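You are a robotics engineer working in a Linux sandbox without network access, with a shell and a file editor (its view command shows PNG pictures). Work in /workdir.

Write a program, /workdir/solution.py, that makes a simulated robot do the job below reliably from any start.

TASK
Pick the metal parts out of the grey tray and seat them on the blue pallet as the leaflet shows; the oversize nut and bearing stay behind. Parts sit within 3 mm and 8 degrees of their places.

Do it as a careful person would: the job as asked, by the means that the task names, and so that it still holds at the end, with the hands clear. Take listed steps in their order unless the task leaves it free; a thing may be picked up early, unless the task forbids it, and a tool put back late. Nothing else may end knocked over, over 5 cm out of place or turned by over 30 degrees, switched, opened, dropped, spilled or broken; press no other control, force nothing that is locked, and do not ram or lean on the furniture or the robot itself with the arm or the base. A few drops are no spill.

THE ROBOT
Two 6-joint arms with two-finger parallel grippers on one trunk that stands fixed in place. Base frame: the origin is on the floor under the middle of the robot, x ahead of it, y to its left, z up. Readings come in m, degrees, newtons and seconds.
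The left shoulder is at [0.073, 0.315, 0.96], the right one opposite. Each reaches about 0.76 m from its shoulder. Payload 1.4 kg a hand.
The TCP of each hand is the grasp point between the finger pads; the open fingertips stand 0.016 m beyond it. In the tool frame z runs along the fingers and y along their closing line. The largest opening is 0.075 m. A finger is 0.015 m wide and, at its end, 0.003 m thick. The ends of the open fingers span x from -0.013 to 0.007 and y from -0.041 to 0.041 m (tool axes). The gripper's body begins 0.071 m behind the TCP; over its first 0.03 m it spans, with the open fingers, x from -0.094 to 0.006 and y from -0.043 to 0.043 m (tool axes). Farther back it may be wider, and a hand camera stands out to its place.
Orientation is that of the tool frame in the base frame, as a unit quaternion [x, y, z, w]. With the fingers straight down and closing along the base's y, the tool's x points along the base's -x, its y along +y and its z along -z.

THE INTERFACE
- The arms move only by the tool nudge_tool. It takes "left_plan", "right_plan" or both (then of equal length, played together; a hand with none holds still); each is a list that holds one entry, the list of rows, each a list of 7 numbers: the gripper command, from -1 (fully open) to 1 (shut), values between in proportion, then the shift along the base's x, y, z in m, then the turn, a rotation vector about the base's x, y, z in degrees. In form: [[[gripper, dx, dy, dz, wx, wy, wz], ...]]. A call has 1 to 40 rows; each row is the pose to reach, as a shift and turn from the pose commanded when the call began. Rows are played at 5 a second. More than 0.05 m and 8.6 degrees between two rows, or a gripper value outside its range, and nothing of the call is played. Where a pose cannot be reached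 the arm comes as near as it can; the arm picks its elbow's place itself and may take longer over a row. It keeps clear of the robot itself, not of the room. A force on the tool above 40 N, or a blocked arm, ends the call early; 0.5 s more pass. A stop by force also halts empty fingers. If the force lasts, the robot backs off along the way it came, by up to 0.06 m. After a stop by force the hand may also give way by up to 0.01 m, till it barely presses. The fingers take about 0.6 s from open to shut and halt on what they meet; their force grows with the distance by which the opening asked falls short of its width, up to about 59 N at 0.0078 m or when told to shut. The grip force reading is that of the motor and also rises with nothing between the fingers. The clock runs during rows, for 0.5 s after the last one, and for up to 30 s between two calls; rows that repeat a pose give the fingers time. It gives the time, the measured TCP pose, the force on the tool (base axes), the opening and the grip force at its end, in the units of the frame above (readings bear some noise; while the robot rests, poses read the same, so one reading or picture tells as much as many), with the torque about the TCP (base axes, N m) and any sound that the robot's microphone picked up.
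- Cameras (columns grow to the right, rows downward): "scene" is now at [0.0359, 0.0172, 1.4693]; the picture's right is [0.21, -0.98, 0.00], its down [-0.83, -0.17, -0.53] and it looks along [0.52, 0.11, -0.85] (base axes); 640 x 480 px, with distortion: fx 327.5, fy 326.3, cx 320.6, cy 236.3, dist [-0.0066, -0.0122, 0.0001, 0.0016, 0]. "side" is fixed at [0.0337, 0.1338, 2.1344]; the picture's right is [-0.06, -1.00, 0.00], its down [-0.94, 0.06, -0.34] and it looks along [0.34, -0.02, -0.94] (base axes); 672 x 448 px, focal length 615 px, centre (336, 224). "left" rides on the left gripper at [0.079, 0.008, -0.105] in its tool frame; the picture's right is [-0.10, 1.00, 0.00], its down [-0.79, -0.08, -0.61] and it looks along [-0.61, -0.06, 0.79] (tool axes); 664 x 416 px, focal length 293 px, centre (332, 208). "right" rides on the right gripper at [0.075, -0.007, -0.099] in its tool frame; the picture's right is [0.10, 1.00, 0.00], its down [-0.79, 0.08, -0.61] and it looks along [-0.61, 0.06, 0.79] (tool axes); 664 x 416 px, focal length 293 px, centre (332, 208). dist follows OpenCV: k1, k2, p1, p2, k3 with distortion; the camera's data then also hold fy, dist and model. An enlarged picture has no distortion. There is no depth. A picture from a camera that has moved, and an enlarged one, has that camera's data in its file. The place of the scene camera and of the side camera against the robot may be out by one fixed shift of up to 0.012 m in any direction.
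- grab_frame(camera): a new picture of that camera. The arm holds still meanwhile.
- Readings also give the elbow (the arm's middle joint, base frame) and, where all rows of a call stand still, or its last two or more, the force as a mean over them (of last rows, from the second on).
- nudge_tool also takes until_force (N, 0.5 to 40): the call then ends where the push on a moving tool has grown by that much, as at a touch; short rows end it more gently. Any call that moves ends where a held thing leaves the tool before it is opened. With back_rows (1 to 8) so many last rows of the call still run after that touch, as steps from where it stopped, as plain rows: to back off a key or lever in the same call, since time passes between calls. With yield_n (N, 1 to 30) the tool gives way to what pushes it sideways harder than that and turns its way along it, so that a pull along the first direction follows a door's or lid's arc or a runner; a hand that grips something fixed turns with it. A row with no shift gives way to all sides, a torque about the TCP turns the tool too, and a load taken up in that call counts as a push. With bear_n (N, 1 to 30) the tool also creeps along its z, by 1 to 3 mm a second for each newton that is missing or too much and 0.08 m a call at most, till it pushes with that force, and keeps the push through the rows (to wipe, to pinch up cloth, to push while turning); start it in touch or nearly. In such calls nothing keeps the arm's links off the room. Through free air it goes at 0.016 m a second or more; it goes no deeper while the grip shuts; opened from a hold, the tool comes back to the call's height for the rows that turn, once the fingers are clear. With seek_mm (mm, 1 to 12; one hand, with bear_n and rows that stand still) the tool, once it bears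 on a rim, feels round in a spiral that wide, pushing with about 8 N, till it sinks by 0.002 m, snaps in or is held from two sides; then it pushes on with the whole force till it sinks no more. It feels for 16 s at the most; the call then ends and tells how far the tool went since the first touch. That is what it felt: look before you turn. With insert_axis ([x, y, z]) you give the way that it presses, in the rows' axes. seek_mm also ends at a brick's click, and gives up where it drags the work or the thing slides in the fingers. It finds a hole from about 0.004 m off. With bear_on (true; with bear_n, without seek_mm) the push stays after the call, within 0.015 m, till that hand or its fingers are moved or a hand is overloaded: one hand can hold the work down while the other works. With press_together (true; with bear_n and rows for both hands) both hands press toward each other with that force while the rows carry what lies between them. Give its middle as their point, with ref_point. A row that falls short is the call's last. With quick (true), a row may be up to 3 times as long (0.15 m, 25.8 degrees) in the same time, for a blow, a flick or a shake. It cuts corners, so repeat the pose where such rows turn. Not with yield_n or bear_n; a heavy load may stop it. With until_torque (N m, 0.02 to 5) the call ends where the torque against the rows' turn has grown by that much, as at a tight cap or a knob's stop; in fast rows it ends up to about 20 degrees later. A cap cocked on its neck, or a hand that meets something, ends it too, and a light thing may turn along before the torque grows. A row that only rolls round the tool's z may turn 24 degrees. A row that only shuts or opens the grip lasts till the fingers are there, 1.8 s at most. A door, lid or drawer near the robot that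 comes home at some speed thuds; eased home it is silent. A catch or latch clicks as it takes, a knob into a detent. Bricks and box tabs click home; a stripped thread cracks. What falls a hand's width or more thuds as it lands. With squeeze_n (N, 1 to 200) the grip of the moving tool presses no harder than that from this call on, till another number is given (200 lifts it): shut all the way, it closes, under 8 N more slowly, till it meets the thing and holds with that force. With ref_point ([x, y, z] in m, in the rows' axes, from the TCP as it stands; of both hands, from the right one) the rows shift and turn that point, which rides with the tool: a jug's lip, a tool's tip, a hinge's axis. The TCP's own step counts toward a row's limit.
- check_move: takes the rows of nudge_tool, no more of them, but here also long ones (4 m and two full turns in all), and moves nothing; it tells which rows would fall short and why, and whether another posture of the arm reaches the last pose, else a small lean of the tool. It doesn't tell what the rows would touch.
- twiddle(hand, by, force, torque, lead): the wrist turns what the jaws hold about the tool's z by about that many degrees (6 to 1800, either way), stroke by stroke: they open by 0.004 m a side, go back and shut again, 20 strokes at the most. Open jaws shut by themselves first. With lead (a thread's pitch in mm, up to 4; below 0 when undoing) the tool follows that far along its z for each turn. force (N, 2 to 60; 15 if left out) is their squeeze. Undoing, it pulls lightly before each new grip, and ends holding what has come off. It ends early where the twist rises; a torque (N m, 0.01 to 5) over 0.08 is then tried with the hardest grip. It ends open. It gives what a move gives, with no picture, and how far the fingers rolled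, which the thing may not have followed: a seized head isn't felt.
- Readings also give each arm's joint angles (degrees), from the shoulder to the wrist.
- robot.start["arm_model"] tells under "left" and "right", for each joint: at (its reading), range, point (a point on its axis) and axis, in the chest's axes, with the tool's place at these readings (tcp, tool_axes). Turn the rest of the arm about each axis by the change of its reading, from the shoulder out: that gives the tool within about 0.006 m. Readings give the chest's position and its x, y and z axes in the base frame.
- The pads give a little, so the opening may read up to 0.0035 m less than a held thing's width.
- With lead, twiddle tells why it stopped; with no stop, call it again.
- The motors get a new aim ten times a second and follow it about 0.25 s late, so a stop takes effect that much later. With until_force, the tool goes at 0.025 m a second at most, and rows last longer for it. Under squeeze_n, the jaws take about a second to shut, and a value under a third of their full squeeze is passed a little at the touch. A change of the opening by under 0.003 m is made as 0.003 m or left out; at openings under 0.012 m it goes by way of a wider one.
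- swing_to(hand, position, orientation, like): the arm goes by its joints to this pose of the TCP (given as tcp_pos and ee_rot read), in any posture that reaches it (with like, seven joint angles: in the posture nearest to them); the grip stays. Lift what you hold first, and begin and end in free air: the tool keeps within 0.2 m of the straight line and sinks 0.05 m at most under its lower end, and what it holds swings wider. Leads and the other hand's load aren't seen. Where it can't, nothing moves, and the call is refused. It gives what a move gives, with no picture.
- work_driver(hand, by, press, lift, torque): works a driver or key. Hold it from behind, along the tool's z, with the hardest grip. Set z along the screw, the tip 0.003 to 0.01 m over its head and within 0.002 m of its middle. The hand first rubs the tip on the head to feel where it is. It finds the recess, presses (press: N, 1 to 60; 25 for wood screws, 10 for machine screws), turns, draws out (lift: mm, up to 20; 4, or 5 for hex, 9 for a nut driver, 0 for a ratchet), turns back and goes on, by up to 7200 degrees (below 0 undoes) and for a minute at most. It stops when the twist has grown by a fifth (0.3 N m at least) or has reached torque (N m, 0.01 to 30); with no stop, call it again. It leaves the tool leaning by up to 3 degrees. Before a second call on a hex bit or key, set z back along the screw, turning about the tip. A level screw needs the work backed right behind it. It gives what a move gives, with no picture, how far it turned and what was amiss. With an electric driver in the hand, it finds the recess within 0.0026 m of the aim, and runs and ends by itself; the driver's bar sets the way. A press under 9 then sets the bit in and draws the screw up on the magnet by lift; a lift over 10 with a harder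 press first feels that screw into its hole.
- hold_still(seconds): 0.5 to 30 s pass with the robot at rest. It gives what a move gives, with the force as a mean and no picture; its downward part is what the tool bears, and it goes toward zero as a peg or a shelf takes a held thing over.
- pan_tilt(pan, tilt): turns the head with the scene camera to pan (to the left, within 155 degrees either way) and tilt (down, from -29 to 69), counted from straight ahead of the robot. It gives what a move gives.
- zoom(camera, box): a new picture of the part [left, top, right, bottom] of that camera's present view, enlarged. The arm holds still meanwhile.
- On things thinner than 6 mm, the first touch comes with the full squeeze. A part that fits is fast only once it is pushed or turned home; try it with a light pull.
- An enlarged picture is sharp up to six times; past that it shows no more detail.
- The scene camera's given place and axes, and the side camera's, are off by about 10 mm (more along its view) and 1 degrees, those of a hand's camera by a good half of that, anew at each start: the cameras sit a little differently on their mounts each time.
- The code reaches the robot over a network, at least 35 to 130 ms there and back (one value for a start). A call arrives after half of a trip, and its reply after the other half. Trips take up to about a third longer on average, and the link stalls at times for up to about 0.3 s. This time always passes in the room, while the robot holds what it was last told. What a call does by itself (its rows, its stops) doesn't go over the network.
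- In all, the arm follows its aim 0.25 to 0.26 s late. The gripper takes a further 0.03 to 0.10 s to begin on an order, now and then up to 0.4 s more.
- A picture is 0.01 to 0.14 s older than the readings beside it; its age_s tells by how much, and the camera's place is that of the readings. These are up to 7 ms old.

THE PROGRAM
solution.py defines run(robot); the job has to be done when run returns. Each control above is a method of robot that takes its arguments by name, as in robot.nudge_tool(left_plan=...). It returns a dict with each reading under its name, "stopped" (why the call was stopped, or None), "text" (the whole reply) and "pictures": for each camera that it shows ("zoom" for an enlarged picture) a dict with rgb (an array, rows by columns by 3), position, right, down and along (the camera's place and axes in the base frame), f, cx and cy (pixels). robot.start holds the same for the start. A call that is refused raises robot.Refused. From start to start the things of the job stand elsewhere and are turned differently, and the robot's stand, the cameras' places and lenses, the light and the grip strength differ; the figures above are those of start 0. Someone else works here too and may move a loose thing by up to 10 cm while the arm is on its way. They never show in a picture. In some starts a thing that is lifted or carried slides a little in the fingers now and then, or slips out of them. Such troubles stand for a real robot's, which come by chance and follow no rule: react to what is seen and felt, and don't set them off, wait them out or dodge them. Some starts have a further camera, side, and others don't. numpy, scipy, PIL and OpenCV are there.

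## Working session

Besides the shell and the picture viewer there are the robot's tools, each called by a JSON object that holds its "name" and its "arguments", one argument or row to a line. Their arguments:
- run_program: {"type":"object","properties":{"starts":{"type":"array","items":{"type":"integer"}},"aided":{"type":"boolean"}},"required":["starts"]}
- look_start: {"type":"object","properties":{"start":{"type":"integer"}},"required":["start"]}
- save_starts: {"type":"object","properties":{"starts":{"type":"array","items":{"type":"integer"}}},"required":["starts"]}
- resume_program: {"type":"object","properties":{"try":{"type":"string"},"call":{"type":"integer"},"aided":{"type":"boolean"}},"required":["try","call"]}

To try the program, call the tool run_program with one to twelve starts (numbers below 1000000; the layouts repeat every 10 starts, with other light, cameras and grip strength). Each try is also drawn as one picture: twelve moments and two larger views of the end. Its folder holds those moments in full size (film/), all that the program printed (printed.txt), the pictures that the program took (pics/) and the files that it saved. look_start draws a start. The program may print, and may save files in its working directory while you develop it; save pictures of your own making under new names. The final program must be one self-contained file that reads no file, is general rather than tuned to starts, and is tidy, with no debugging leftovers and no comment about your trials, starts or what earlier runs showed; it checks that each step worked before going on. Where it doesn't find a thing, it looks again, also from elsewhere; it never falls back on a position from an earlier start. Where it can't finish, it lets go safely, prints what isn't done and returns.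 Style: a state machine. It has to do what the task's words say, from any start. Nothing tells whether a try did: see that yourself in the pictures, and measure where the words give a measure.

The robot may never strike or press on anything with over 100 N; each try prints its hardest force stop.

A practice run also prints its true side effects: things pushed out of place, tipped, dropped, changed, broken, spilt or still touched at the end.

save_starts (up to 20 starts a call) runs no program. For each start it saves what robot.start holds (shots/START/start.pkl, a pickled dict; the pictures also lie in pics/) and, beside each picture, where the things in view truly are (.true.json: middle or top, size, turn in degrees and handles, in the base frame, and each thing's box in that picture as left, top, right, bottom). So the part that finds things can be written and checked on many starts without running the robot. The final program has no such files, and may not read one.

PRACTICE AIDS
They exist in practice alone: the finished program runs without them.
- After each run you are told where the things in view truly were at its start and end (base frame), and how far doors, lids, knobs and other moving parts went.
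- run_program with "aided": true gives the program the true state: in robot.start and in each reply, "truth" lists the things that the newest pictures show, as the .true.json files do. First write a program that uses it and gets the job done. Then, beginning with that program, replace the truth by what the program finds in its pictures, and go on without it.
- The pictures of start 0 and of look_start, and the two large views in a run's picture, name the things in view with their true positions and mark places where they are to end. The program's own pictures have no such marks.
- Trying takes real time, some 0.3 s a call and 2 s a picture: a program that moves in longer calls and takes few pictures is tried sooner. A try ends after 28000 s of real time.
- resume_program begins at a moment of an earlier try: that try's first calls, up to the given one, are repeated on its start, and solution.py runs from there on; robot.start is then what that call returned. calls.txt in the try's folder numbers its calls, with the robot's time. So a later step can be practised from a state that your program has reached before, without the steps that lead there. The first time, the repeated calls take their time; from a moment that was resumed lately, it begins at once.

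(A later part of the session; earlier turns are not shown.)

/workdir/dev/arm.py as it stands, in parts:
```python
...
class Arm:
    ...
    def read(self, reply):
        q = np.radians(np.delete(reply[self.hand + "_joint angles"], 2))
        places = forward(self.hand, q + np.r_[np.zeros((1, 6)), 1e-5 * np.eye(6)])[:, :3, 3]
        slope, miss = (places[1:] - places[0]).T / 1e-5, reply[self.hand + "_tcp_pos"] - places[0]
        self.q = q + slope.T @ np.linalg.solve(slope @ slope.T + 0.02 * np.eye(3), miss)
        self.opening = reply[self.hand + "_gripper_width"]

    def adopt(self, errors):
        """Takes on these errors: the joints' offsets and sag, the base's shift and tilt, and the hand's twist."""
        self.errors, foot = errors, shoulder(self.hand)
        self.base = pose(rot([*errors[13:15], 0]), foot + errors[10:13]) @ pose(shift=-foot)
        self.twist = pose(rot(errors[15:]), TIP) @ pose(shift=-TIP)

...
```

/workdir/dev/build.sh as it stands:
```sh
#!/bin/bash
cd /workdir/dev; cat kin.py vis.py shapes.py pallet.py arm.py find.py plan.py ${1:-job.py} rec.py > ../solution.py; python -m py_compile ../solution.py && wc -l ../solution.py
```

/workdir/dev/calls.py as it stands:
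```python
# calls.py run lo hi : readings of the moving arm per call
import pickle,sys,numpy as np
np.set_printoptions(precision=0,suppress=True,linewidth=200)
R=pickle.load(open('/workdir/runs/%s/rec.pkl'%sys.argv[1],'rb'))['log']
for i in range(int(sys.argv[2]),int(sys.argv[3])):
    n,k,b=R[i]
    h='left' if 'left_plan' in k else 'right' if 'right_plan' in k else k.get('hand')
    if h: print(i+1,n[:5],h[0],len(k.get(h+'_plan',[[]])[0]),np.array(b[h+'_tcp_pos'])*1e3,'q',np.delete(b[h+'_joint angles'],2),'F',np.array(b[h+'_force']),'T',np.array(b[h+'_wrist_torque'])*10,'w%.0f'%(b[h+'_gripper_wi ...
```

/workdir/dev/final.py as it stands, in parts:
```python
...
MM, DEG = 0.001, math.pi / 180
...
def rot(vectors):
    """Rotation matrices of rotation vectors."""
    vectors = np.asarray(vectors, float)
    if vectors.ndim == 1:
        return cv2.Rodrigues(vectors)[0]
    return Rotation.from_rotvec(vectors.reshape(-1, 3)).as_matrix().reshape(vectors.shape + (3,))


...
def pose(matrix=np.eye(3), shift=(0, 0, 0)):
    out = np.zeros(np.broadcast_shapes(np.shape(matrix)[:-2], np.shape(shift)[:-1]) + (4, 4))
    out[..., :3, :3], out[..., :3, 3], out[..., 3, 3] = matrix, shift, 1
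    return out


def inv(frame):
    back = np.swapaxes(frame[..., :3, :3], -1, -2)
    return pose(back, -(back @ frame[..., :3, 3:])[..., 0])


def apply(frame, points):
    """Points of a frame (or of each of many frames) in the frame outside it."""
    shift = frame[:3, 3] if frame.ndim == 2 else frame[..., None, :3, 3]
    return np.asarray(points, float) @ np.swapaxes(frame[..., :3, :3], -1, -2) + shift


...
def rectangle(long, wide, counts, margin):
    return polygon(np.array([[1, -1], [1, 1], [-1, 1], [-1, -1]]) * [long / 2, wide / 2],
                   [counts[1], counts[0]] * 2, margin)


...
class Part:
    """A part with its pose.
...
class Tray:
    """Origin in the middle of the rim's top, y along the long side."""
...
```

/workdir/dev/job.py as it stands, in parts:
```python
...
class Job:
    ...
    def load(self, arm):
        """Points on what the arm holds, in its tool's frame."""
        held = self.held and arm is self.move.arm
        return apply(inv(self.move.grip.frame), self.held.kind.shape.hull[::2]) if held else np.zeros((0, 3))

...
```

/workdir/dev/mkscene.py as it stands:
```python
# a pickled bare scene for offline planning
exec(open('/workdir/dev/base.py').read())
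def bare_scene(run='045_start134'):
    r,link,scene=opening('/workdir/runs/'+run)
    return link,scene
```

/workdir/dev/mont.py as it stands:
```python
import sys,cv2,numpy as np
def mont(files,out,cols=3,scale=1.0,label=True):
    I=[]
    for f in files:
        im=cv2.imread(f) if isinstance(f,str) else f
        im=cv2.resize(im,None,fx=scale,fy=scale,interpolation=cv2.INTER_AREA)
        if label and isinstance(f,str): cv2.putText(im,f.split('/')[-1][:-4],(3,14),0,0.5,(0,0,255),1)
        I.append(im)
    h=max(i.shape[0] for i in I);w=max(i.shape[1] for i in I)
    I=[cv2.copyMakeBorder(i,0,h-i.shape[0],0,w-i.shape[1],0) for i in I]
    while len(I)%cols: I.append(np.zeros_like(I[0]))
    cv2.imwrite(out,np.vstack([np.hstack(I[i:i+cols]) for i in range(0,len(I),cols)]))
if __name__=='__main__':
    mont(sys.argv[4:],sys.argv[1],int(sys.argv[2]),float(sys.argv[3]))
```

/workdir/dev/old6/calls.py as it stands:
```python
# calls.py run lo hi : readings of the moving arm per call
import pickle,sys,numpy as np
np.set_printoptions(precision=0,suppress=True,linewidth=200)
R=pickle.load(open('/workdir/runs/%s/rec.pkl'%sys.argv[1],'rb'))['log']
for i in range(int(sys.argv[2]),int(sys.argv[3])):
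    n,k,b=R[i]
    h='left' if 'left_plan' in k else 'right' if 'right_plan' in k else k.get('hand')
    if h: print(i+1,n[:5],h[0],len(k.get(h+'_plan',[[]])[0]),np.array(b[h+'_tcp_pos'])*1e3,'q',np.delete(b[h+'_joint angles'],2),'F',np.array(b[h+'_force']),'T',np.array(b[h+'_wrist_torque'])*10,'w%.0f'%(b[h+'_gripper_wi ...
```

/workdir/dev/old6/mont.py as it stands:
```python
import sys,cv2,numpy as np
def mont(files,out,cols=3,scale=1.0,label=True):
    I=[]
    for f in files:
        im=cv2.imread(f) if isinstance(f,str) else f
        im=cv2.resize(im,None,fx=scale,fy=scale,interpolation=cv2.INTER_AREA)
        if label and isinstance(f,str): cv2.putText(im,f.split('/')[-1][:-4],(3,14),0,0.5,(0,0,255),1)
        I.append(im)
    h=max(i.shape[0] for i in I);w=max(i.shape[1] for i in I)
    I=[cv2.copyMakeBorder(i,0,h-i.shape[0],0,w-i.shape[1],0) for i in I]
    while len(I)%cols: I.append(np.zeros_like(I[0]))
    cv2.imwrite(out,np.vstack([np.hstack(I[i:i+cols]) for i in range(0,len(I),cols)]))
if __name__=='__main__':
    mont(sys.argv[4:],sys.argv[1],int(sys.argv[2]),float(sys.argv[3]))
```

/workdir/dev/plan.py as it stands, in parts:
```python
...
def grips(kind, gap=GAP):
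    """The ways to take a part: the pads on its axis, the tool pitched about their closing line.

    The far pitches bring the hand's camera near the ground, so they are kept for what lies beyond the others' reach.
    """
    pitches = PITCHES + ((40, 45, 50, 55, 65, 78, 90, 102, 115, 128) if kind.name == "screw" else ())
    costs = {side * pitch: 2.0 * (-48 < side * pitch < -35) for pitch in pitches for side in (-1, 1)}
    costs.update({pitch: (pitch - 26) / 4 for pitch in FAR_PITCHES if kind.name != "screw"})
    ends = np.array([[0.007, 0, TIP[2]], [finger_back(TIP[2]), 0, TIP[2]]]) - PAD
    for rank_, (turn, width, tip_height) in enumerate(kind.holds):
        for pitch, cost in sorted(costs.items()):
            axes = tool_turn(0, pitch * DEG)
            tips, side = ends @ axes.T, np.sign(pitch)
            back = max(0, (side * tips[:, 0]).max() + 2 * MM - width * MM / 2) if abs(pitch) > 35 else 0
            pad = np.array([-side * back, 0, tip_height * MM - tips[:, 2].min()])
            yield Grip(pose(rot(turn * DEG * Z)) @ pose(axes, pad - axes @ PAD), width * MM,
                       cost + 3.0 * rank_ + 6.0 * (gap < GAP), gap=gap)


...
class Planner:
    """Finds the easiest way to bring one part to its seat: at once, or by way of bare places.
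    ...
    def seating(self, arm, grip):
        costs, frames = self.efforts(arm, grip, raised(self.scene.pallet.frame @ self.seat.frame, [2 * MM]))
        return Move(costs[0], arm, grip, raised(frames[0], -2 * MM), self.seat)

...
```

{"name": "run_program", "arguments": {
  "starts": [154,156,160,162],
  "aided": true
}}

```text
start 154: the program ran to its end; ended at 1409 s after 815 calls; force stops 1, the hardest at 40 N; side effects: none; picture: runs/052_start154/film.png
truly, at the start (base frame, m): kit pallet middle [0.517, -0.282, 0.761], turned 170.0 degrees; cap screw middle [0.533, 0.283, 0.812], turned 4.0 degrees; cap screw middle [0.513, 0.058, 0.812], turned -18.0 degrees; bronze bush middle [0.609, 0.29, 0.817], turned -94.0 degrees; bronze bush middle [0.523, 0.132, 0.817], turned -94.0 degrees; shaft collar middle [0.588, 0.031, 0.811], turned 106.0 degrees; shaft collar middle [0.456, 0.173, 0.811], turned -19.0 degrees; toothed pulley middle [0.522, 0.204, 0.817], turned -94.0 degrees; ball bearing middle [0.455, 0.239, 0.811], turned -94.0 degrees; steel nut middle [0.603, 0.16, 0.811], turned -80.0 degrees; steel nut middle [0.453, 0.303, 0.811], turned -53.0 degrees; parallel key middle [0.598, 0.221, 0.81], turned -32.0 degrees; parallel key middle [0.443, 0.049, 0.81], turned 10.0 degrees; oversize nut middle [0.438, 0.116, 0.813], turned -74.0 degrees; oversize bearing middle [0.585, 0.097, 0.811], turned -94.0 degrees; grey picking tray middle [0.518, 0.168, 0.799], turned -4.0 degrees
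truly, at the end (base frame, m): kit pallet middle [0.517, -0.282, 0.761], turned 170.0 degrees; cap screw middle [0.603, -0.351, 0.775], turned 76.0 degrees; cap screw middle [0.548, -0.342, 0.775], turned 9.0 degrees; bronze bush middle [0.418, -0.319, 0.777], turned -123.0 degrees; bronze bush middle [0.479, -0.33, 0.777], turned -138.0 degrees; shaft collar middle [0.557, -0.289, 0.772], turned 103.0 degrees; shaft collar middle [0.613, -0.298, 0.772], turned -119.0 degrees; toothed pulley middle [0.492, -0.277, 0.778], turned 170.0 degrees; ball bearing middle [0.427, -0.269, 0.767], turned -165.0 degrees; steel nut middle [0.624, -0.245, 0.766], turned -70.0 degrees; steel nut middle [0.573, -0.236, 0.766], turned -130.0 degrees; parallel key middle [0.44, -0.214, 0.767], turned -10.0 degrees; parallel key middle [0.509, -0.225, 0.767], turned -8.0 degrees
All twelve parts are seated.
real 1179 cpu 134

start 156: the program ran to its end; ended at 1348 s after 692 calls; force stops 0; side effects: none; picture: runs/052_start156/film.png
truly, at the start (base frame, m): kit pallet middle [0.506, -0.187, 0.761], turned -23.0 degrees; cap screw middle [0.479, 0.346, 0.812], turned 15.0 degrees; cap screw middle [0.502, 0.122, 0.812], turned -8.0 degrees; bronze bush middle [0.553, 0.368, 0.817], turned -83.0 degrees; bronze bush middle [0.499, 0.196, 0.817], turned -83.0 degrees; shaft collar middle [0.581, 0.11, 0.811], turned 117.0 degrees; shaft collar middle [0.425, 0.224, 0.811], turned -8.0 degrees; toothed pulley middle [0.484, 0.267, 0.817], turned -83.0 degrees; ball bearing middle [0.411, 0.289, 0.811], turned -83.0 degrees; steel nut middle [0.572, 0.239, 0.811], turned -69.0 degrees; steel nut middle [0.397, 0.352, 0.811], turned -42.0 degrees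; parallel key middle [0.555, 0.298, 0.81], turned -21.0 degrees; parallel key middle [0.435, 0.1, 0.81], turned 21.0 degrees; oversize nut middle [0.418, 0.165, 0.813], turned -63.0 degrees; oversize bearing middle [0.566, 0.174, 0.811], turned -83.0 degrees; grey picking tray middle [0.486, 0.231, 0.799], turned 7.0 degrees
truly, at the end (base frame, m): kit pallet middle [0.506, -0.187, 0.761], turned -23.0 degrees; cap screw middle [0.491, -0.122, 0.775], turned -12.0 degrees; cap screw middle [0.439, -0.1, 0.775], turned 11.0 degrees; bronze bush middle [0.613, -0.173, 0.777], turned -159.0 degrees; bronze bush middle [0.555, -0.149, 0.777], turned -40.0 degrees; shaft collar middle [0.419, -0.15, 0.772], turned 136.0 degrees; shaft collar middle [0.47, -0.172, 0.772], turned 83.0 degrees; toothed pulley middle [0.531, -0.198, 0.778], turned 135.0 degrees; ball bearing middle [0.593, -0.221, 0.767], turned -176.0 degrees; steel nut middle [0.395, -0.198, 0.766], turned -83.0 degrees; steel nut middle [0.443, -0.22, 0.766], turned -83.0 degrees; parallel key middle [0.567, -0.271, 0.767], turned -23.0 degrees; parallel key middle [0.502, -0.245, 0.767], turned -23.0 degrees
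All twelve parts are seated.
real 1133 cpu 119

start 160: the program ran to its end; ended at 1033 s after 598 calls; force stops 0; side effects: none; picture: runs/052_start160/film.png
truly, at the start (base frame, m): kit pallet middle [0.513, -0.117, 0.761], turned -43.0 degrees; cap screw middle [0.521, 0.417, 0.812], turned 16.0 degrees; cap screw middle [0.548, 0.193, 0.812], turned -7.0 degrees; bronze bush middle [0.594, 0.44, 0.817], turned -82.0 degrees; bronze bush middle [0.543, 0.267, 0.817], turned -82.0 degrees; shaft collar middle [0.627, 0.182, 0.811], turned 118.0 degrees; shaft collar middle [0.468, 0.294, 0.811], turned -7.0 degrees; toothed pulley middle [0.527, 0.338, 0.817], turned -82.0 degrees; ball bearing middle [0.454, 0.358, 0.811], turned -82.0 degrees; steel nut middle [0.615, 0.312, 0.811], turned -68.0 degrees; steel nut middle [0.439, 0.421, 0.811], turned -41.0 degrees; parallel key middle [0.597, 0.37, 0.81], turned -20.0 degrees; parallel key middle [0.481, 0.17, 0.81], turned 22.0 degrees; oversize nut middle [0.462, 0.234, 0.813], turned -62.0 degrees; grey picking tray middle [0.53, 0.302, 0.799], turned 8.0 degrees
truly, at the end (base frame, m): kit pallet middle [0.513, -0.117, 0.761], turned -43.0 degrees; cap screw middle [0.479, -0.012, 0.775], turned -2.0 degrees; cap screw middle [0.521, -0.05, 0.775], turned -39.0 degrees; bronze bush middle [0.617, -0.14, 0.777], turned 158.0 degrees; bronze bush middle [0.572, -0.098, 0.777], turned -103.0 degrees; shaft collar middle [0.443, -0.051, 0.772], turned 103.0 degrees; shaft collar middle [0.484, -0.09, 0.772], turned 45.0 degrees; toothed pulley middle [0.532, -0.135, 0.778], turned 124.0 degrees; ball bearing middle [0.582, -0.178, 0.767], turned -121.0 degrees; steel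 nut middle [0.404, -0.09, 0.766], turned -103.0 degrees; steel nut middle [0.443, -0.125, 0.766], turned -103.0 degrees; parallel key middle [0.489, -0.169, 0.767], turned -43.0 degrees; parallel key middle [0.54, -0.217, 0.767], turned -43.0 degrees; oversize nut middle [0.462, 0.234, 0.813], turned -62.0 degrees; grey picking tray middle [0.53, 0.302, 0.799], turned 8.0 degrees
All twelve parts are seated.
real 794 cpu 104

start 162: the program ran to its end; ended at 933 s after 527 calls; force stops 0; side effects: none; picture: runs/052_start162/film.png
truly, at the start (base frame, m): kit pallet middle [0.468, -0.264, 0.761], turned 64.0 degrees; cap screw middle [0.491, 0.262, 0.812], turned 9.0 degrees; cap screw middle [0.489, 0.036, 0.812], turned -14.0 degrees; bronze bush middle [0.566, 0.275, 0.817], turned -89.0 degrees; bronze bush middle [0.494, 0.111, 0.817], turned -89.0 degrees; shaft collar middle [0.567, 0.015, 0.811], turned 111.0 degrees; shaft collar middle [0.423, 0.146, 0.811], turned -14.0 degrees; toothed pulley middle [0.487, 0.183, 0.817], turned -89.0 degrees; ball bearing middle [0.417, 0.212, 0.811], turned -89.0 degrees; steel nut middle [0.571, 0.145, 0.811], turned -75.0 degrees; steel nut middle [0.41, 0.276, 0.811], turned -48.0 degrees; parallel key middle [0.561, 0.205, 0.81], turned -27.0 degrees; parallel key middle [0.421, 0.022, 0.81], turned 15.0 degrees; oversize nut middle [0.41, 0.088, 0.813], turned -69.0 degrees; oversize bearing middle [0.558, 0.081, 0.811], turned -89.0 degrees; grey picking tray middle [0.485, 0.147, 0.799], turned 1.0 degrees
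truly, at the end (base frame, m): kit pallet middle [0.468, -0.264, 0.761], turned 64.0 degrees; cap screw middle [0.378, -0.326, 0.775], turned 106.0 degrees; cap screw middle [0.402, -0.276, 0.775], turned -67.0 degrees; bronze bush middle [0.46, -0.158, 0.777], turned -120.0 degrees; bronze bush middle [0.433, -0.214, 0.777], turned -52.0 degrees; shaft collar middle [0.451, -0.3, 0.772], turned 95.0 degrees; shaft collar middle [0.427, -0.35, 0.772], turned -109.0 degrees; toothed pulley middle [0.48, -0.24, 0.778], turned -162.0 degrees; ball bearing middle [0.507, -0.18, 0.767], turned 142.0 degrees; steel nut middle [0.475, -0.375, 0.766], turned -56.0 degrees; steel nut middle [0.497, -0.329, 0.766], turned -56.0 degrees; parallel key middle [0.556, -0.208, 0.767], turned 64.0 degrees; parallel key middle [0.525, -0.27, 0.767], turned 65.0 degrees
All twelve parts are seated.
real 733 cpu 107
```

```bash
cd /workdir/dev; export OMP_NUM_THREADS=1; python judge.py '052_*' | cut -c1-170; python lg.py 052_start154 | grep -E "a(38|37|43|44|49|50) |stopped|NONE" | cut -c1-300; for s in 156 160 162; do python lg.py 052_start$s | grep -E "a(38|37|43|44|49|50) t[0-9]+ j-?[0-9]+ seat|stopped|NONE|LOST|m\[" | cut -c1-260; done
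```

```text
052_start154 calls 815 OK [] [] All twelve parts are seated. real 1179 cpu 134
052_start156 calls 692 OK [] [] All twelve parts are seated. real 1133 cpu 119
052_start160 calls 598 OK [] [] All twelve parts are seated. real 794 cpu 104
052_start162 calls 527 OK [] [] All twelve parts are seated. real 733 cpu 107
95 screw R4.7 a-50 t36 j-4 @0.41,-0.09,0.74 P.76[-6 -4 11 0 -1 0] T.62[-7 2 1] . |[stopped] stopped in row 4 (right hand): the force on the tool passed | |SETTLE True [ 0.4 -0.2 -0.1 0.4 0.1 0.3]| 
213 bush R7.2 a44 t43 j3 @0.53,0.13,0.80 P.83 T.84 . g20.7 > R1.7 a44 t43 j3 seat H.84 P.87 H.84 P.79 ..... i-0 
242 bush L16.6 a44 t43 j4 @0.61,0.29,0.80 P.84 T.84 . g20.9 > L11.4 a44 t44 j33 @0.50,-0.13,0.73 P.86 d0 
265 bush R6.6 a50 t49 j6 @0.51,-0.13,0.73 P.61 T.76 . g20.7 > R2.2 a50 t49 j4 seat H.76 P.87 H.88 P.77 m[-4 0 -4] .... i-0 
293 collar R8.4 a44 t44 j-25 @0.46,0.17,0.80 P.82 T.82 .. g30.8 > R1.8 a44 t43 j20 seat H.80 P.85 H.79 P.81 .... i9 w0 
323 collar L17.3 a44 t43 j-11 @0.59,0.03,0.80 P.84 T.87 . g30.8 > L11.8 a44 t44 j31 @0.53,-0.13,0.73 P.84 d0 
345 collar R7.0 a44 t43 j15 @0.53,-0.13,0.73 P.73 T.76 . g30.6 > R1.8 a44 t43 j21 seat H.73 P.88 H.84 P.82 .... i0 
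372 pulley L16.5 a50 t48 j109 @0.53,0.20,0.80 P.83 T.69 . g20.2 > L11.6 a50 t50 j31 @0.50,-0.13,0.73 P.77 d0 
394 pulley R6.3 a50 t49 j6 @0.51,-0.13,0.73 P.66 T.65 . g20.1 > R2.1 a50 t49 j-5 seat H.48 P.85 H.54 P.75 .... i10 w9 i8 w7 |sits pulley 0.17 1.19 0.26 1.42 8.62| |sits pulley 0.15 0.76 0.25 1.6 8.36| 
426 pulley R8.3 a50 t49 j8 @0.52,-0.27,0.76 P.79 T.70 . g20.2[3 0 -0] > R3.1 a50 t49 j-5 seat H.52 P.86 H.50 P.75 m[-4 2 -5] . i11 w10 i9 w9 i9 w9 i10 w9 i9 w9 i11 w10 i9 w9 > R4.3 a52 t52 j-17 seat H.44 P.81 H.34 P.79 .... i9 w9 i8 w8 i9 w8 i8 w8 i8 w8 i10 w9 i8 w9 > R3.6 a50 t50 j-32 seat H.39 P.7
546 pulley R7.5 a50 t49 j-45 @0.53,0.06,0.80 P.77 T.70 .. g20.2 > R2.4 a50 t49 j-5 seat H.54 P.87 H.53 P.76 ... i1 w2 
576 bearing L9.3 a50 t50 j5 @0.46,0.24,0.79 P.74 T.07 
587 bearing L7.5 a50 t49 j7 @0.46,0.24,0.80 P.72 T.10 
599 bearing L11.5 a50 t50 j13 @0.46,0.24,0.80 P.75 T.10 
610 bearing L12.7 a50 t50 j14 @0.46,0.24,0.80 P.74 T.00[-1 -14 -0] . g45.7 > L3.6 a50 t49 j-4 seat H.46 P.79 H.52 P.75 m[-2 3 -4] . m[-3 2 -4] . m[-2 0 -5] i0 
641 nut L16.4 a50 t49 j1 @0.61,0.16,0.79 P.77 T.85 . g22.8 > L12.3 a50 t50 j27 @0.58,-0.13,0.73 P.82 d0 
663 nut R7.0 a44 t43 j28 @0.58,-0.13,0.73 P.81 T.86 .. g23.0 > R1.7 a44 t43 j10 seat H.74 P.82 H.84 P.78 ..... i4 w4 i5 w6 i5 w6 i3 w1 
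702 nut L19.1 a38 t37 j11 @0.46,0.30,0.80 P.80 T.91 . g23.0 > L11.7 a38 t38 j40 @0.41,-0.10,0.73 P.81 d0 
725 nut R7.3 a44 t43 j-20 @0.41,-0.11,0.73 P.65 T.83 .. g22.8 > R2.0 a44 t43 j12 seat H.69 P.84 H.85 P.76 ... i3 w0 
753 key R8.6 a44 t44 j27 @0.45,0.05,0.80 P.78 T.00 . g18.9 > R2.0 a44 t43 j15 seat H.90 P.85 H.74 P.76 m[-5 -1 -4] .... i2 w2 
784 key L7.1 a50 t49 j-15 @0.60,0.22,0.80 P.82 T.88[-4 3 3] . g18.9 > L2.9 a50 t49 j46 seat H.84[-1 -0 3 -0 0 -0] P.81 H.68 P.72 m[-2 2 -5] .... i2 w-0 |finish|
176 bush L7.2 a50 t49 j-72 @0.50,0.19,0.82 P.81 T.84 . g20.9 > L2.5 a50 t49 j1 seat H.88 P.78 H.80 P.73 m[0 2 -6] .. i-0 
226 bush R6.4 a50 t50 j7 @0.36,-0.30,0.75 P.83 T.76 .. g20.5 > R2.3 a50 t49 j-15 seat H.84 P.91 H.82 P.87 m[-4 -0 -4] .... i12 w13 i15 w8 i15 w16 i15 w16 i12 w0 
268 collar L7.4 a44 t43 j-9 @0.58,0.10,0.82 P.86 T.86 . g30.6 > L1.9 a44 t43 j39 seat H.87 P.78 H.87 P.74 m[-1 3 -5] . i-0 
294 collar L7.8 a50 t49 j-113 @0.42,0.21,0.82 P.84 T.93 . g31.0 > L2.4 a50 t49 j34 seat H.91 P.80 H.91 P.78 ..... i-0 
326 pulley L16.3 a50 t48 j105 @0.48,0.26,0.82 P.80 T.65 . g20.5 > L3.5 a50 t49 j-7 seat H.54 P.79 H.57 P.77 ..... i-1 
376 bearing R6.6 a50 t49 j1 @0.34,-0.08,0.75 P.79 T.89 .. g46.1 > R2.4 a50 t49 j6 seat H.53 P.85 H.53 P.61 m[-4 1 -4] .... i-0 
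406 nut L6.7 a50 t49 j-4 @0.57,0.23,0.82 P.74 T.84 . g23.0 > L2.3 a50 t49 j26 seat H.79 P.66 H.72 P.64 m[-1 3 -4] .... i3 w3 
456 nut L6.4 a50 t49 j0 @0.44,0.28,0.82 P.68 T.83 . g23.0 > L2.6 a50 t49 j23 seat H.72 P.69 H.74 P.63 .... i5 w5 i4 w5 i4 w5 i5 w5 i4 w5 i5 w5 i4 w5 > L3.5 a50 t50 j23 seat H.67 P.71 H.66 P.59 m[-2 2 -4] .... i5 w5 i5 w5 i5 w5 i5 w5 i5 w5 i5 w5 i5 w5 > L3.2 a5
578 nut L9.4 a50 t49 j8 @0.45,0.23,0.82 P.74 T.81 . g23.0 > L3.3 a50 t49 j23 seat H.67 P.69 H.70 P.61 . i5 w5 i5 w5 i5 w5 i0 
612 key R8.2 a44 t44 j30 @0.43,0.09,0.82 P.85 T.00 . g18.7 > R2.1 a44 t43 j34 seat H.84 P.84 H.93 P.72 ... i-0 
663 key R7.5 a44 t44 j59 @0.36,-0.30,0.75 P.72 T.70 . g18.7 > R2.1 a44 t43 j29 seat H.70 P.86 H.80 P.71 m[-4 1 -3] .... i3 w3 |finish|
144 screw L4.0 a54 t-31 j-66 @0.40,0.04,0.75 P.81 T.85 . m[3 -3 3] . g16.6 > L2.9 a54 t54 j5 seat H.83 P.85 H.77 P.83 m[-2 3 -4] .. i-0 
190 bush L7.2 a44 t44 j-32 @0.55,0.27,0.81 P.84 T.89 . g20.4 > L1.8 a44 t43 j-19 seat H.89 P.84 H.90 P.82 ..... i12 w13 i12 w13 i-0 
248 bush R6.3 a50 t50 j-2 @0.40,-0.25,0.74 P.82 T.72 m[-4 0 -3] . g20.6 > R2.1 a50 t49 j-1 seat H.81 P.81[-5 1 -1 0 -0 0] H.68 P.82 . i-0 
273 collar L7.2 a44 t43 j-17 @0.64,0.19,0.81 P.91 T.90 . g30.7 > L1.7 a44 t43 j-2 seat H.91 P.81 H.94 P.66 ..... i-0 
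302 collar L7.8 a44 t43 j-92 @0.48,0.30,0.81 P.87 T.93 . g30.0 > L1.7 a44 t43 j11 seat H.94 P.88 H.93 P.85 . m[-3 3 -3] .. i-0 
330 pulley L7.0 a50 t48 j93 @0.54,0.34,0.81 P.86 T.71 . g19.9 > L2.3 a50 t49 j23 seat H.57 P.93 H.59 P.89 ..... i18 w6 |sits pulley 0.22 0.93 0.08 1.33 7.68| |sits pulley 0.18 1.37 0.08 1.29 7.28| 
361 pulley R6.3 a50 t49 j-2 @0.56,-0.14,0.77 P.82 T.72 . g20.4 > R2.1 a50 t49 j2 seat H.47 P.84 H.56 P.77 .. i7 w8 i6 w5 |sits pulley 0.18 0.81 0.17 1.56 7.23| |sits pulley 0.14 1.04 0.16 1.55 7.46| 
390 pulley R8.2 a50 t49 j-28 @0.56,-0.12,0.77 P.74 T.70 . g20.2 > R2.8 a50 t49 j-24 seat |[stopped] stopped in row 3 (right hand): the held thing left the tool;| |lose| |LOST pulley 0.0 [ 531.8 -134.8 852.1]| |SETTLE True [ 0. 0. 0.1 -0.1 0.1 -0.1]| |swept pal
408 pulley R6.4 a50 t19 j-50 @0.54,-0.13,0.77 P.66 T.53[-6 3 3] . g20.4 > R2.7 a50 t49 j2 seat H.60 P.84 H.67 P.78 ..... i-1 
460 bearing R7.1 a50 t50 j-4 @0.41,-0.22,0.74 P.81 T.77 .. g45.4 > R2.7 a50 t49 j-30 seat H.37 P.78 H.36 P.75 .. m[-5 1 -4] .. i-0 
489 nut L6.6 a50 t49 j-9 @0.62,0.32,0.81 P.84 T.95 . g22.8 > L2.1 a50 t49 j3 seat H.89 P.76 H.70 P.71 ... i-0 
516 nut L8.7 a38 t37 j-1 @0.45,0.43,0.81 P.85 T.92 . g22.8 > L1.3 a38 t37 j3 seat H.92 P.82 H.90 P.77 .. i3 w1 
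543 key L7.0 a44 t44 j-28 @0.61,0.37,0.81 P.88 T.81 . g19.0 > L1.7 a44 t43 j3 seat H.89 P.84 H.93 P.71 m[-2 2 -5] .. i-0 
570 key R8.7 a44 t44 j23 @0.49,0.18,0.81 P.75 T.96 . g19.0 > R2.3 a44 t43 j54 seat H.96 P.83 H.85 P.62 .. i-0 |finish|
94 screw R3.8 a-50 t36 j-51 @0.29,-0.05,0.75 P.63 P.64[7 -1 7 1 -1 -1] T.67 . g16.6 > R2.4 a-50 t-49 j48 seat H.77 P.85 H.74 P.87 . m[-3 3 -3] .. i-0 
173 bush L6.7 a50 t50 j-52 @0.49,0.12,0.81 P.85 T.88 . g20.4 > L2.2 a50 t50 j11 seat H.95 P.87 H.96 P.85 ..... i13 w13 i15 w16 i15 w16 i-0 
211 bush L6.9 a44 t43 j10 @0.55,0.29,0.81 P.87 T.88 . g20.9 > L1.8 a44 t44 j21 seat H.85 P.88 H.89 P.81 . i-0 
237 collar R8.0 a38 t38 j-30 @0.41,0.15,0.81 P.83 T.85 . g30.5 > R1.6 a38 t37 j7 seat H.85 P.83 H.89 P.77 m[-4 2 -4] .. i-0 
264 collar R8.8 a44 t44 j42 @0.56,0.03,0.81 P.82 T.86 . g31.0 > R2.1 a44 t43 j29 seat H.75 P.80 H.78 P.81 ..... i8 w1 
295 pulley R6.6 a50 t48 j-16 @0.48,0.19,0.81 P.81 T.68 . g20.2 > R2.2 a50 t50 j7 seat H.59 P.85 H.65 P.76 ..... i-1 
325 bearing R9.5 a50 t50 j-41 @0.41,0.22,0.81 P.86 T.92 .. g45.4 > R2.8 a50 t49 j42 seat H.58 P.82 H.64 P.68 m[-3 -0 -4] .... i-0 
357 nut R8.9 a50 t49 j1 @0.56,0.16,0.81 P.77 T.86 . g22.8 > R2.5 a50 t50 j-9 seat H.62 P.72 H.82 P.54 P.54 > R4.0 a49 t49 j-85 seat H.77 P.74 H.64 P.75 ... i3 w0 
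397 nut R17.4 a50 t49 j-7 @0.40,0.28,0.81 |ASIDE [11.1 -4.6 0. ]| P.78 T.87 . g22.8 |ASIDE [11.1 -4.6 0. ]| > R2.7 a50 t50 j-74 seat H.62[2 0 0 -0 4 0] P.76 H.76 P.58 .... i0 
427 key R8.9 a44 t44 j28 @0.41,0.03,0.81 P.80 T.97 . g19.0 > R3.2 a44 t44 j-61 seat H.97 P.82 H.90 P.64 m[-4 0 -4] .... i0 
500 key R10.2 a44 t44 j4 @0.51,0.14,0.81 P.81 T.88 . g19.0 > R4.0 a44 t44 j-51 seat H.97 P.82 H.92 P.67 ... i-0 |finish|
```

```bash
cd /workdir/dev; export OMP_NUM_THREADS=1; python lg.py 052_start154 60 135 | cut -c1-300; grep -E "^(9[5-9]|10[0-9]) " ../runs/052_start154/log.txt | cut -c1-260; python calls.py 052_start154 94 106; python - <<'E'
import pickle,numpy as np
np.set_printoptions(precision=1,suppress=True,linewidth=200)
R=pickle.load(open('/workdir/runs/052_start154/rec.pkl','rb'))
for i in range(95,104):
    n,k,a=R['log'][i]
    print(i+1,n,[(np.array(t['centre'])*1e3) for t in a.get('truth') or [] if 'screw' in (t.get('name') or t.get('thing'))][:2])
    if a.get('stopped'): print(np.array(k['right_plan'][0])*[1,1e3,1e3,1e3,1,1,1]); print(a['text'][:400])
E
ls ../runs/052_start154/n009* ../runs/052_start154/n010*; python mont.py /tmp/b52.png 2 1 $(ls ../runs/052_start154/n009[6-9]* | head -4)
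```

```text
== 052_start154
P.91 P.90 P.88 
72 screw L7.9 a90 t3 j-51 @0.53,0.31,0.80 P.83 T.77 . g16.7 > L7.8 a90 t3 j-86 @0.41,-0.09,0.74 P.97 P.97 d-2 
95 screw R4.7 a-50 t36 j-4 @0.41,-0.09,0.74 P.76[-6 -4 11 0 -1 0] T.62[-7 2 1] . |[stopped] stopped in row 4 (right hand): the force on the tool passed | |SETTLE True [ 0.4 -0.2 -0.1 0.4 0.1 0.3]| 
111 screw R6.3 a-50 t36 j-4 @0.41,-0.09,0.74 P.82 T.69 . g16.7 > R4.2 a-50 t-50 j90 seat H.82 P.79 H.80 P.80 ..... i0
95 choose
95 screw R4.7 a-50 t36 j6=-4 w18 @0.41,-0.09,0.74
95 take
97   pallet  0.76 [-6.  -4.3 11.3  0.2 -1.4  0.2] 210.36
98   take screw 0.62 [-7.1  1.9  1.1]
99 miss [-3.3 -0.2  0.8]
100 [stopped] stopped in row 4 (right hand): the force on the tool passed its limit at 40 N (the readings are from after the stop); the commanded pose is now the measured one
100 back_off
103 survey
104 SETTLE True [ 0.4 -0.2 -0.1  0.4  0.1  0.3]
96 nudge r 18 [ 358. -124.  810.] q [ 30.  13. 136.  -2.  88.  -4.] F [0. 1. 3.] T [-0.  1.  0.] w30 
99 nudge r 9 [ 364. -120.  748.] q [ 30.  27. 138. -18.  89.  -3.] F [-2. -1.  7.] T [1. 1. 1.] w30 
100 nudge r 4 [ 369. -121.  748.] q [ 30.  27. 138. -19.  89.  -3.] F [-1.  0.  0.] T [ 0. -1.  0.] w30 stopped in row 4 (right hand): the force on the tool passed its limit at 40 N (the readings are from after the stop); the commanded pose is now the measured one
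101 nudge r 1 [ 369. -121.  748.] q [ 30.  27. 138. -19.  89.  -3.] F [ 0. -0.  0.] T [ 0. -0. -0.] w30 
102 nudge r 2 [ 369. -121.  748.] q [ 30.  27. 138. -19.  89.  -3.] F [-0.  0.  0.] T [ 0. -0. -0.] w30 
103 nudge r 4 [ 370. -121.  774.] q [ 30.  22. 137. -12.  89.  -4.] F [ 2.  2. -5.] T [ 0. -0.  0.] w30 
104 nudge r 3 [ 371. -123.  813.] q [ 30.  14. 135.  -2.  89.  -4.] F [-0.  1. -3.] T [ 0. -1. -0.] w30 
105 swing r 0 [ 370. -122.  813.] q [ 30.  14. 135.  -2.  89.  -4.] F [-0. -0.  0.] T [-0. -0.  0.] w30 
106 nudge r 20 [ 217. -505. 1024.] q [-52.   2.  92.  80.  91.   0.] F [-0.  2. -3.] T [-1. -0. -0.] w30 
96 nudge_tool [array([ 383., -104.,  748.]), array([513.,  58., 812.])]
97 grab_frame [array([ 383., -104.,  748.]), array([513.,  58., 812.])]
98 zoom [array([ 383., -104.,  748.]), array([513.,  58., 812.])]
99 nudge_tool [array([ 383., -104.,  748.]), array([513.,  58., 812.])]
100 nudge_tool [array([ 383., -104.,  748.]), array([513.,  58., 812.])]
[[ 0.2  9.3  1.3 16.2  0.5 -1.2  0. ]
 [ 0.2 11.7  1.4 20.6  0.5 -1.5 -0.1]
 [ 0.2  3.5 -3.3  4.6 -0.3 -0.2 -0.1]
 [ 0.2  3.4 -3.2 -0.4 -0.3 -0.2 -0.1]]
time_s: 223.7
left_tcp_pos: [0.2184, 0.5021, 1.0236]
left_ee_rot: [-0.438, 0.898, 0.023, 0.044]
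left_force: [0.1, 0.7, -0.1]
left_wrist_torque: [0.03, 0.03, -0.03]
left_gripper_width: 0.0298
left_grasp_force: 0.0
left_joint angles: [-51.8, 1.8, 0.0, 92.1, 80.4, 90.2, 0.2]
left_elbow: [0.077, 0.322, 1.2239]
right_tcp_pos: [0.369, -0.1209, 0.7478]
right_ee_rot: [-0.279, 0.916, 0.072, 0.279]
right_fo
101 nudge_tool [array([ 383., -104.,  748.]), array([513.,  58., 812.])]
102 nudge_tool [array([ 383., -104.,  748.]), array([513.,  58., 812.])]
103 nudge_tool [array([ 383., -104.,  748.]), array([513.,  58., 812.])]
104 nudge_tool [array([ 383., -104.,  748.]), array([513.,  58., 812.])]
../runs/052_start154/n0097_pallet_.jpg
../runs/052_start154/n0098_take_screw.jpgls: cannot access '../runs/052_start154/n010*': No such file or directory
```

View /tmp/b52.png

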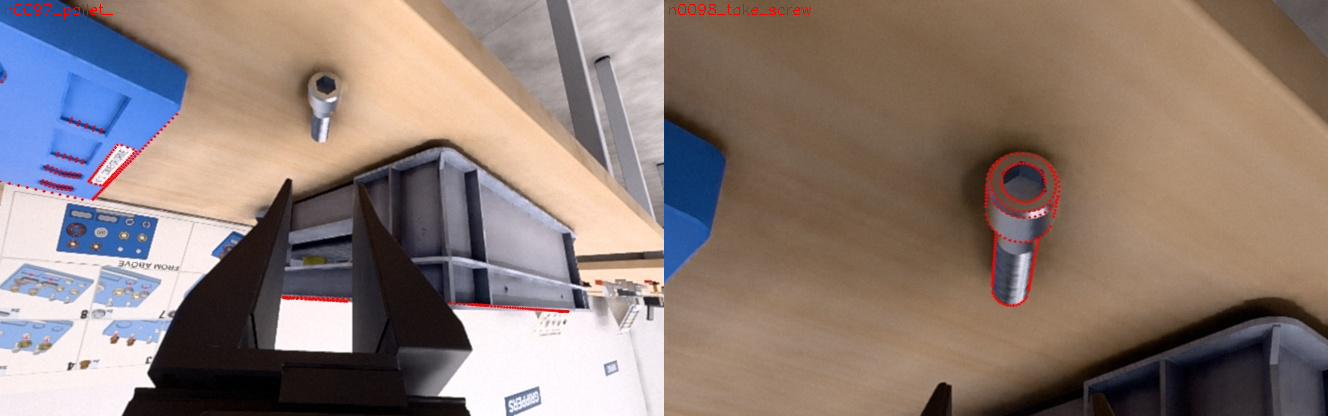

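```bash
cd /workdir/dev; export OMP_NUM_THREADS=1; sed -i 's|(pitch - 26) / 4 for pitch|(pitch - 28) / 3 for pitch|' plan.py; sed -i 's/^FORCE_FAR=.*/FORCE_FAR=False/' rec.py; cat > reach4.py <<'E'
exec(open("/workdir/dev/mkscene.py").read()); link,scene=bare_scene()
cals,L=pickle.load(open('/tmp/cals.pkl','rb'))
scene.parts=[]; scene.lumps=[]; scene.tall[:]=0
dice=np.random.default_rng(int(sys.argv[1])); res=[]
for n in range(150):
    l=n%10; x,y,yaw,tx,ty,tyaw=L[l]
    for a,(e,m,o) in zip(link.arms,cals[dice.integers(len(cals))]): a.adopt(e); a.mount=m; a.offset=o
    scene.tray.frame=pose(rot(tyaw*DEG*Z),[tx,ty,scene.tray.frame[2,3]])
    while True:
        r,t=dice.uniform(.05,.1),dice.uniform(0,7)
        scene.pallet.frame=pose(rot((yaw+dice.uniform(-4,4))*DEG*Z),[x+r*math.cos(t),y+r*math.sin(t),scene.deck.height])
        rim=apply(inv(scene.tray.frame)@scene.pallet.frame,rectangle(.26,.172,(10,10),0)[0])
        gap=np.max(np.abs(rim[:,:2])-np.array(Tray.OUTER)/2,1).min()
        if gap>.005: break
    bad=[]
    for i,seat in enumerate(scene.pallet.seats):
        for j,s in enumerate(scene.pallet.seats): s.filled=j<i
        P=Planner(link.arms,scene,Part(seat.kind,np.eye(4)),seat)
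        c=min(P.seating(a,g).cost+g.cost for g in P.grips for a in link.arms)
        if c>12: bad.append((seat.kind.name,round(float(c),1),np.round((scene.pallet.frame@seat.frame)[:2,3],2).tolist()))
    if bad: print(l,scene.pallet.frame[:2,3],'gap %.3f'%gap,bad,flush=True)
E
(python reach4.py 1 > /tmp/r1.txt & python reach4.py 2 > /tmp/r2.txt; wait); cat /tmp/r1.txt /tmp/r2.txt
```

```text
(no output)
```

```bash
cd /workdir/dev; grep -E "^(DROP|LIMIT)=" ../runs/045_start133/solution.py; D=$(grep -E "^DROP=" ../runs/045_start133/solution.py); sed -i "s/^DROP=.*/$D/; s/^LIMIT=.*/LIMIT=1500/" rec.py; ./build.sh
```

```text
LIMIT=1500
DROP=0.07
2402 ../solution.py
```

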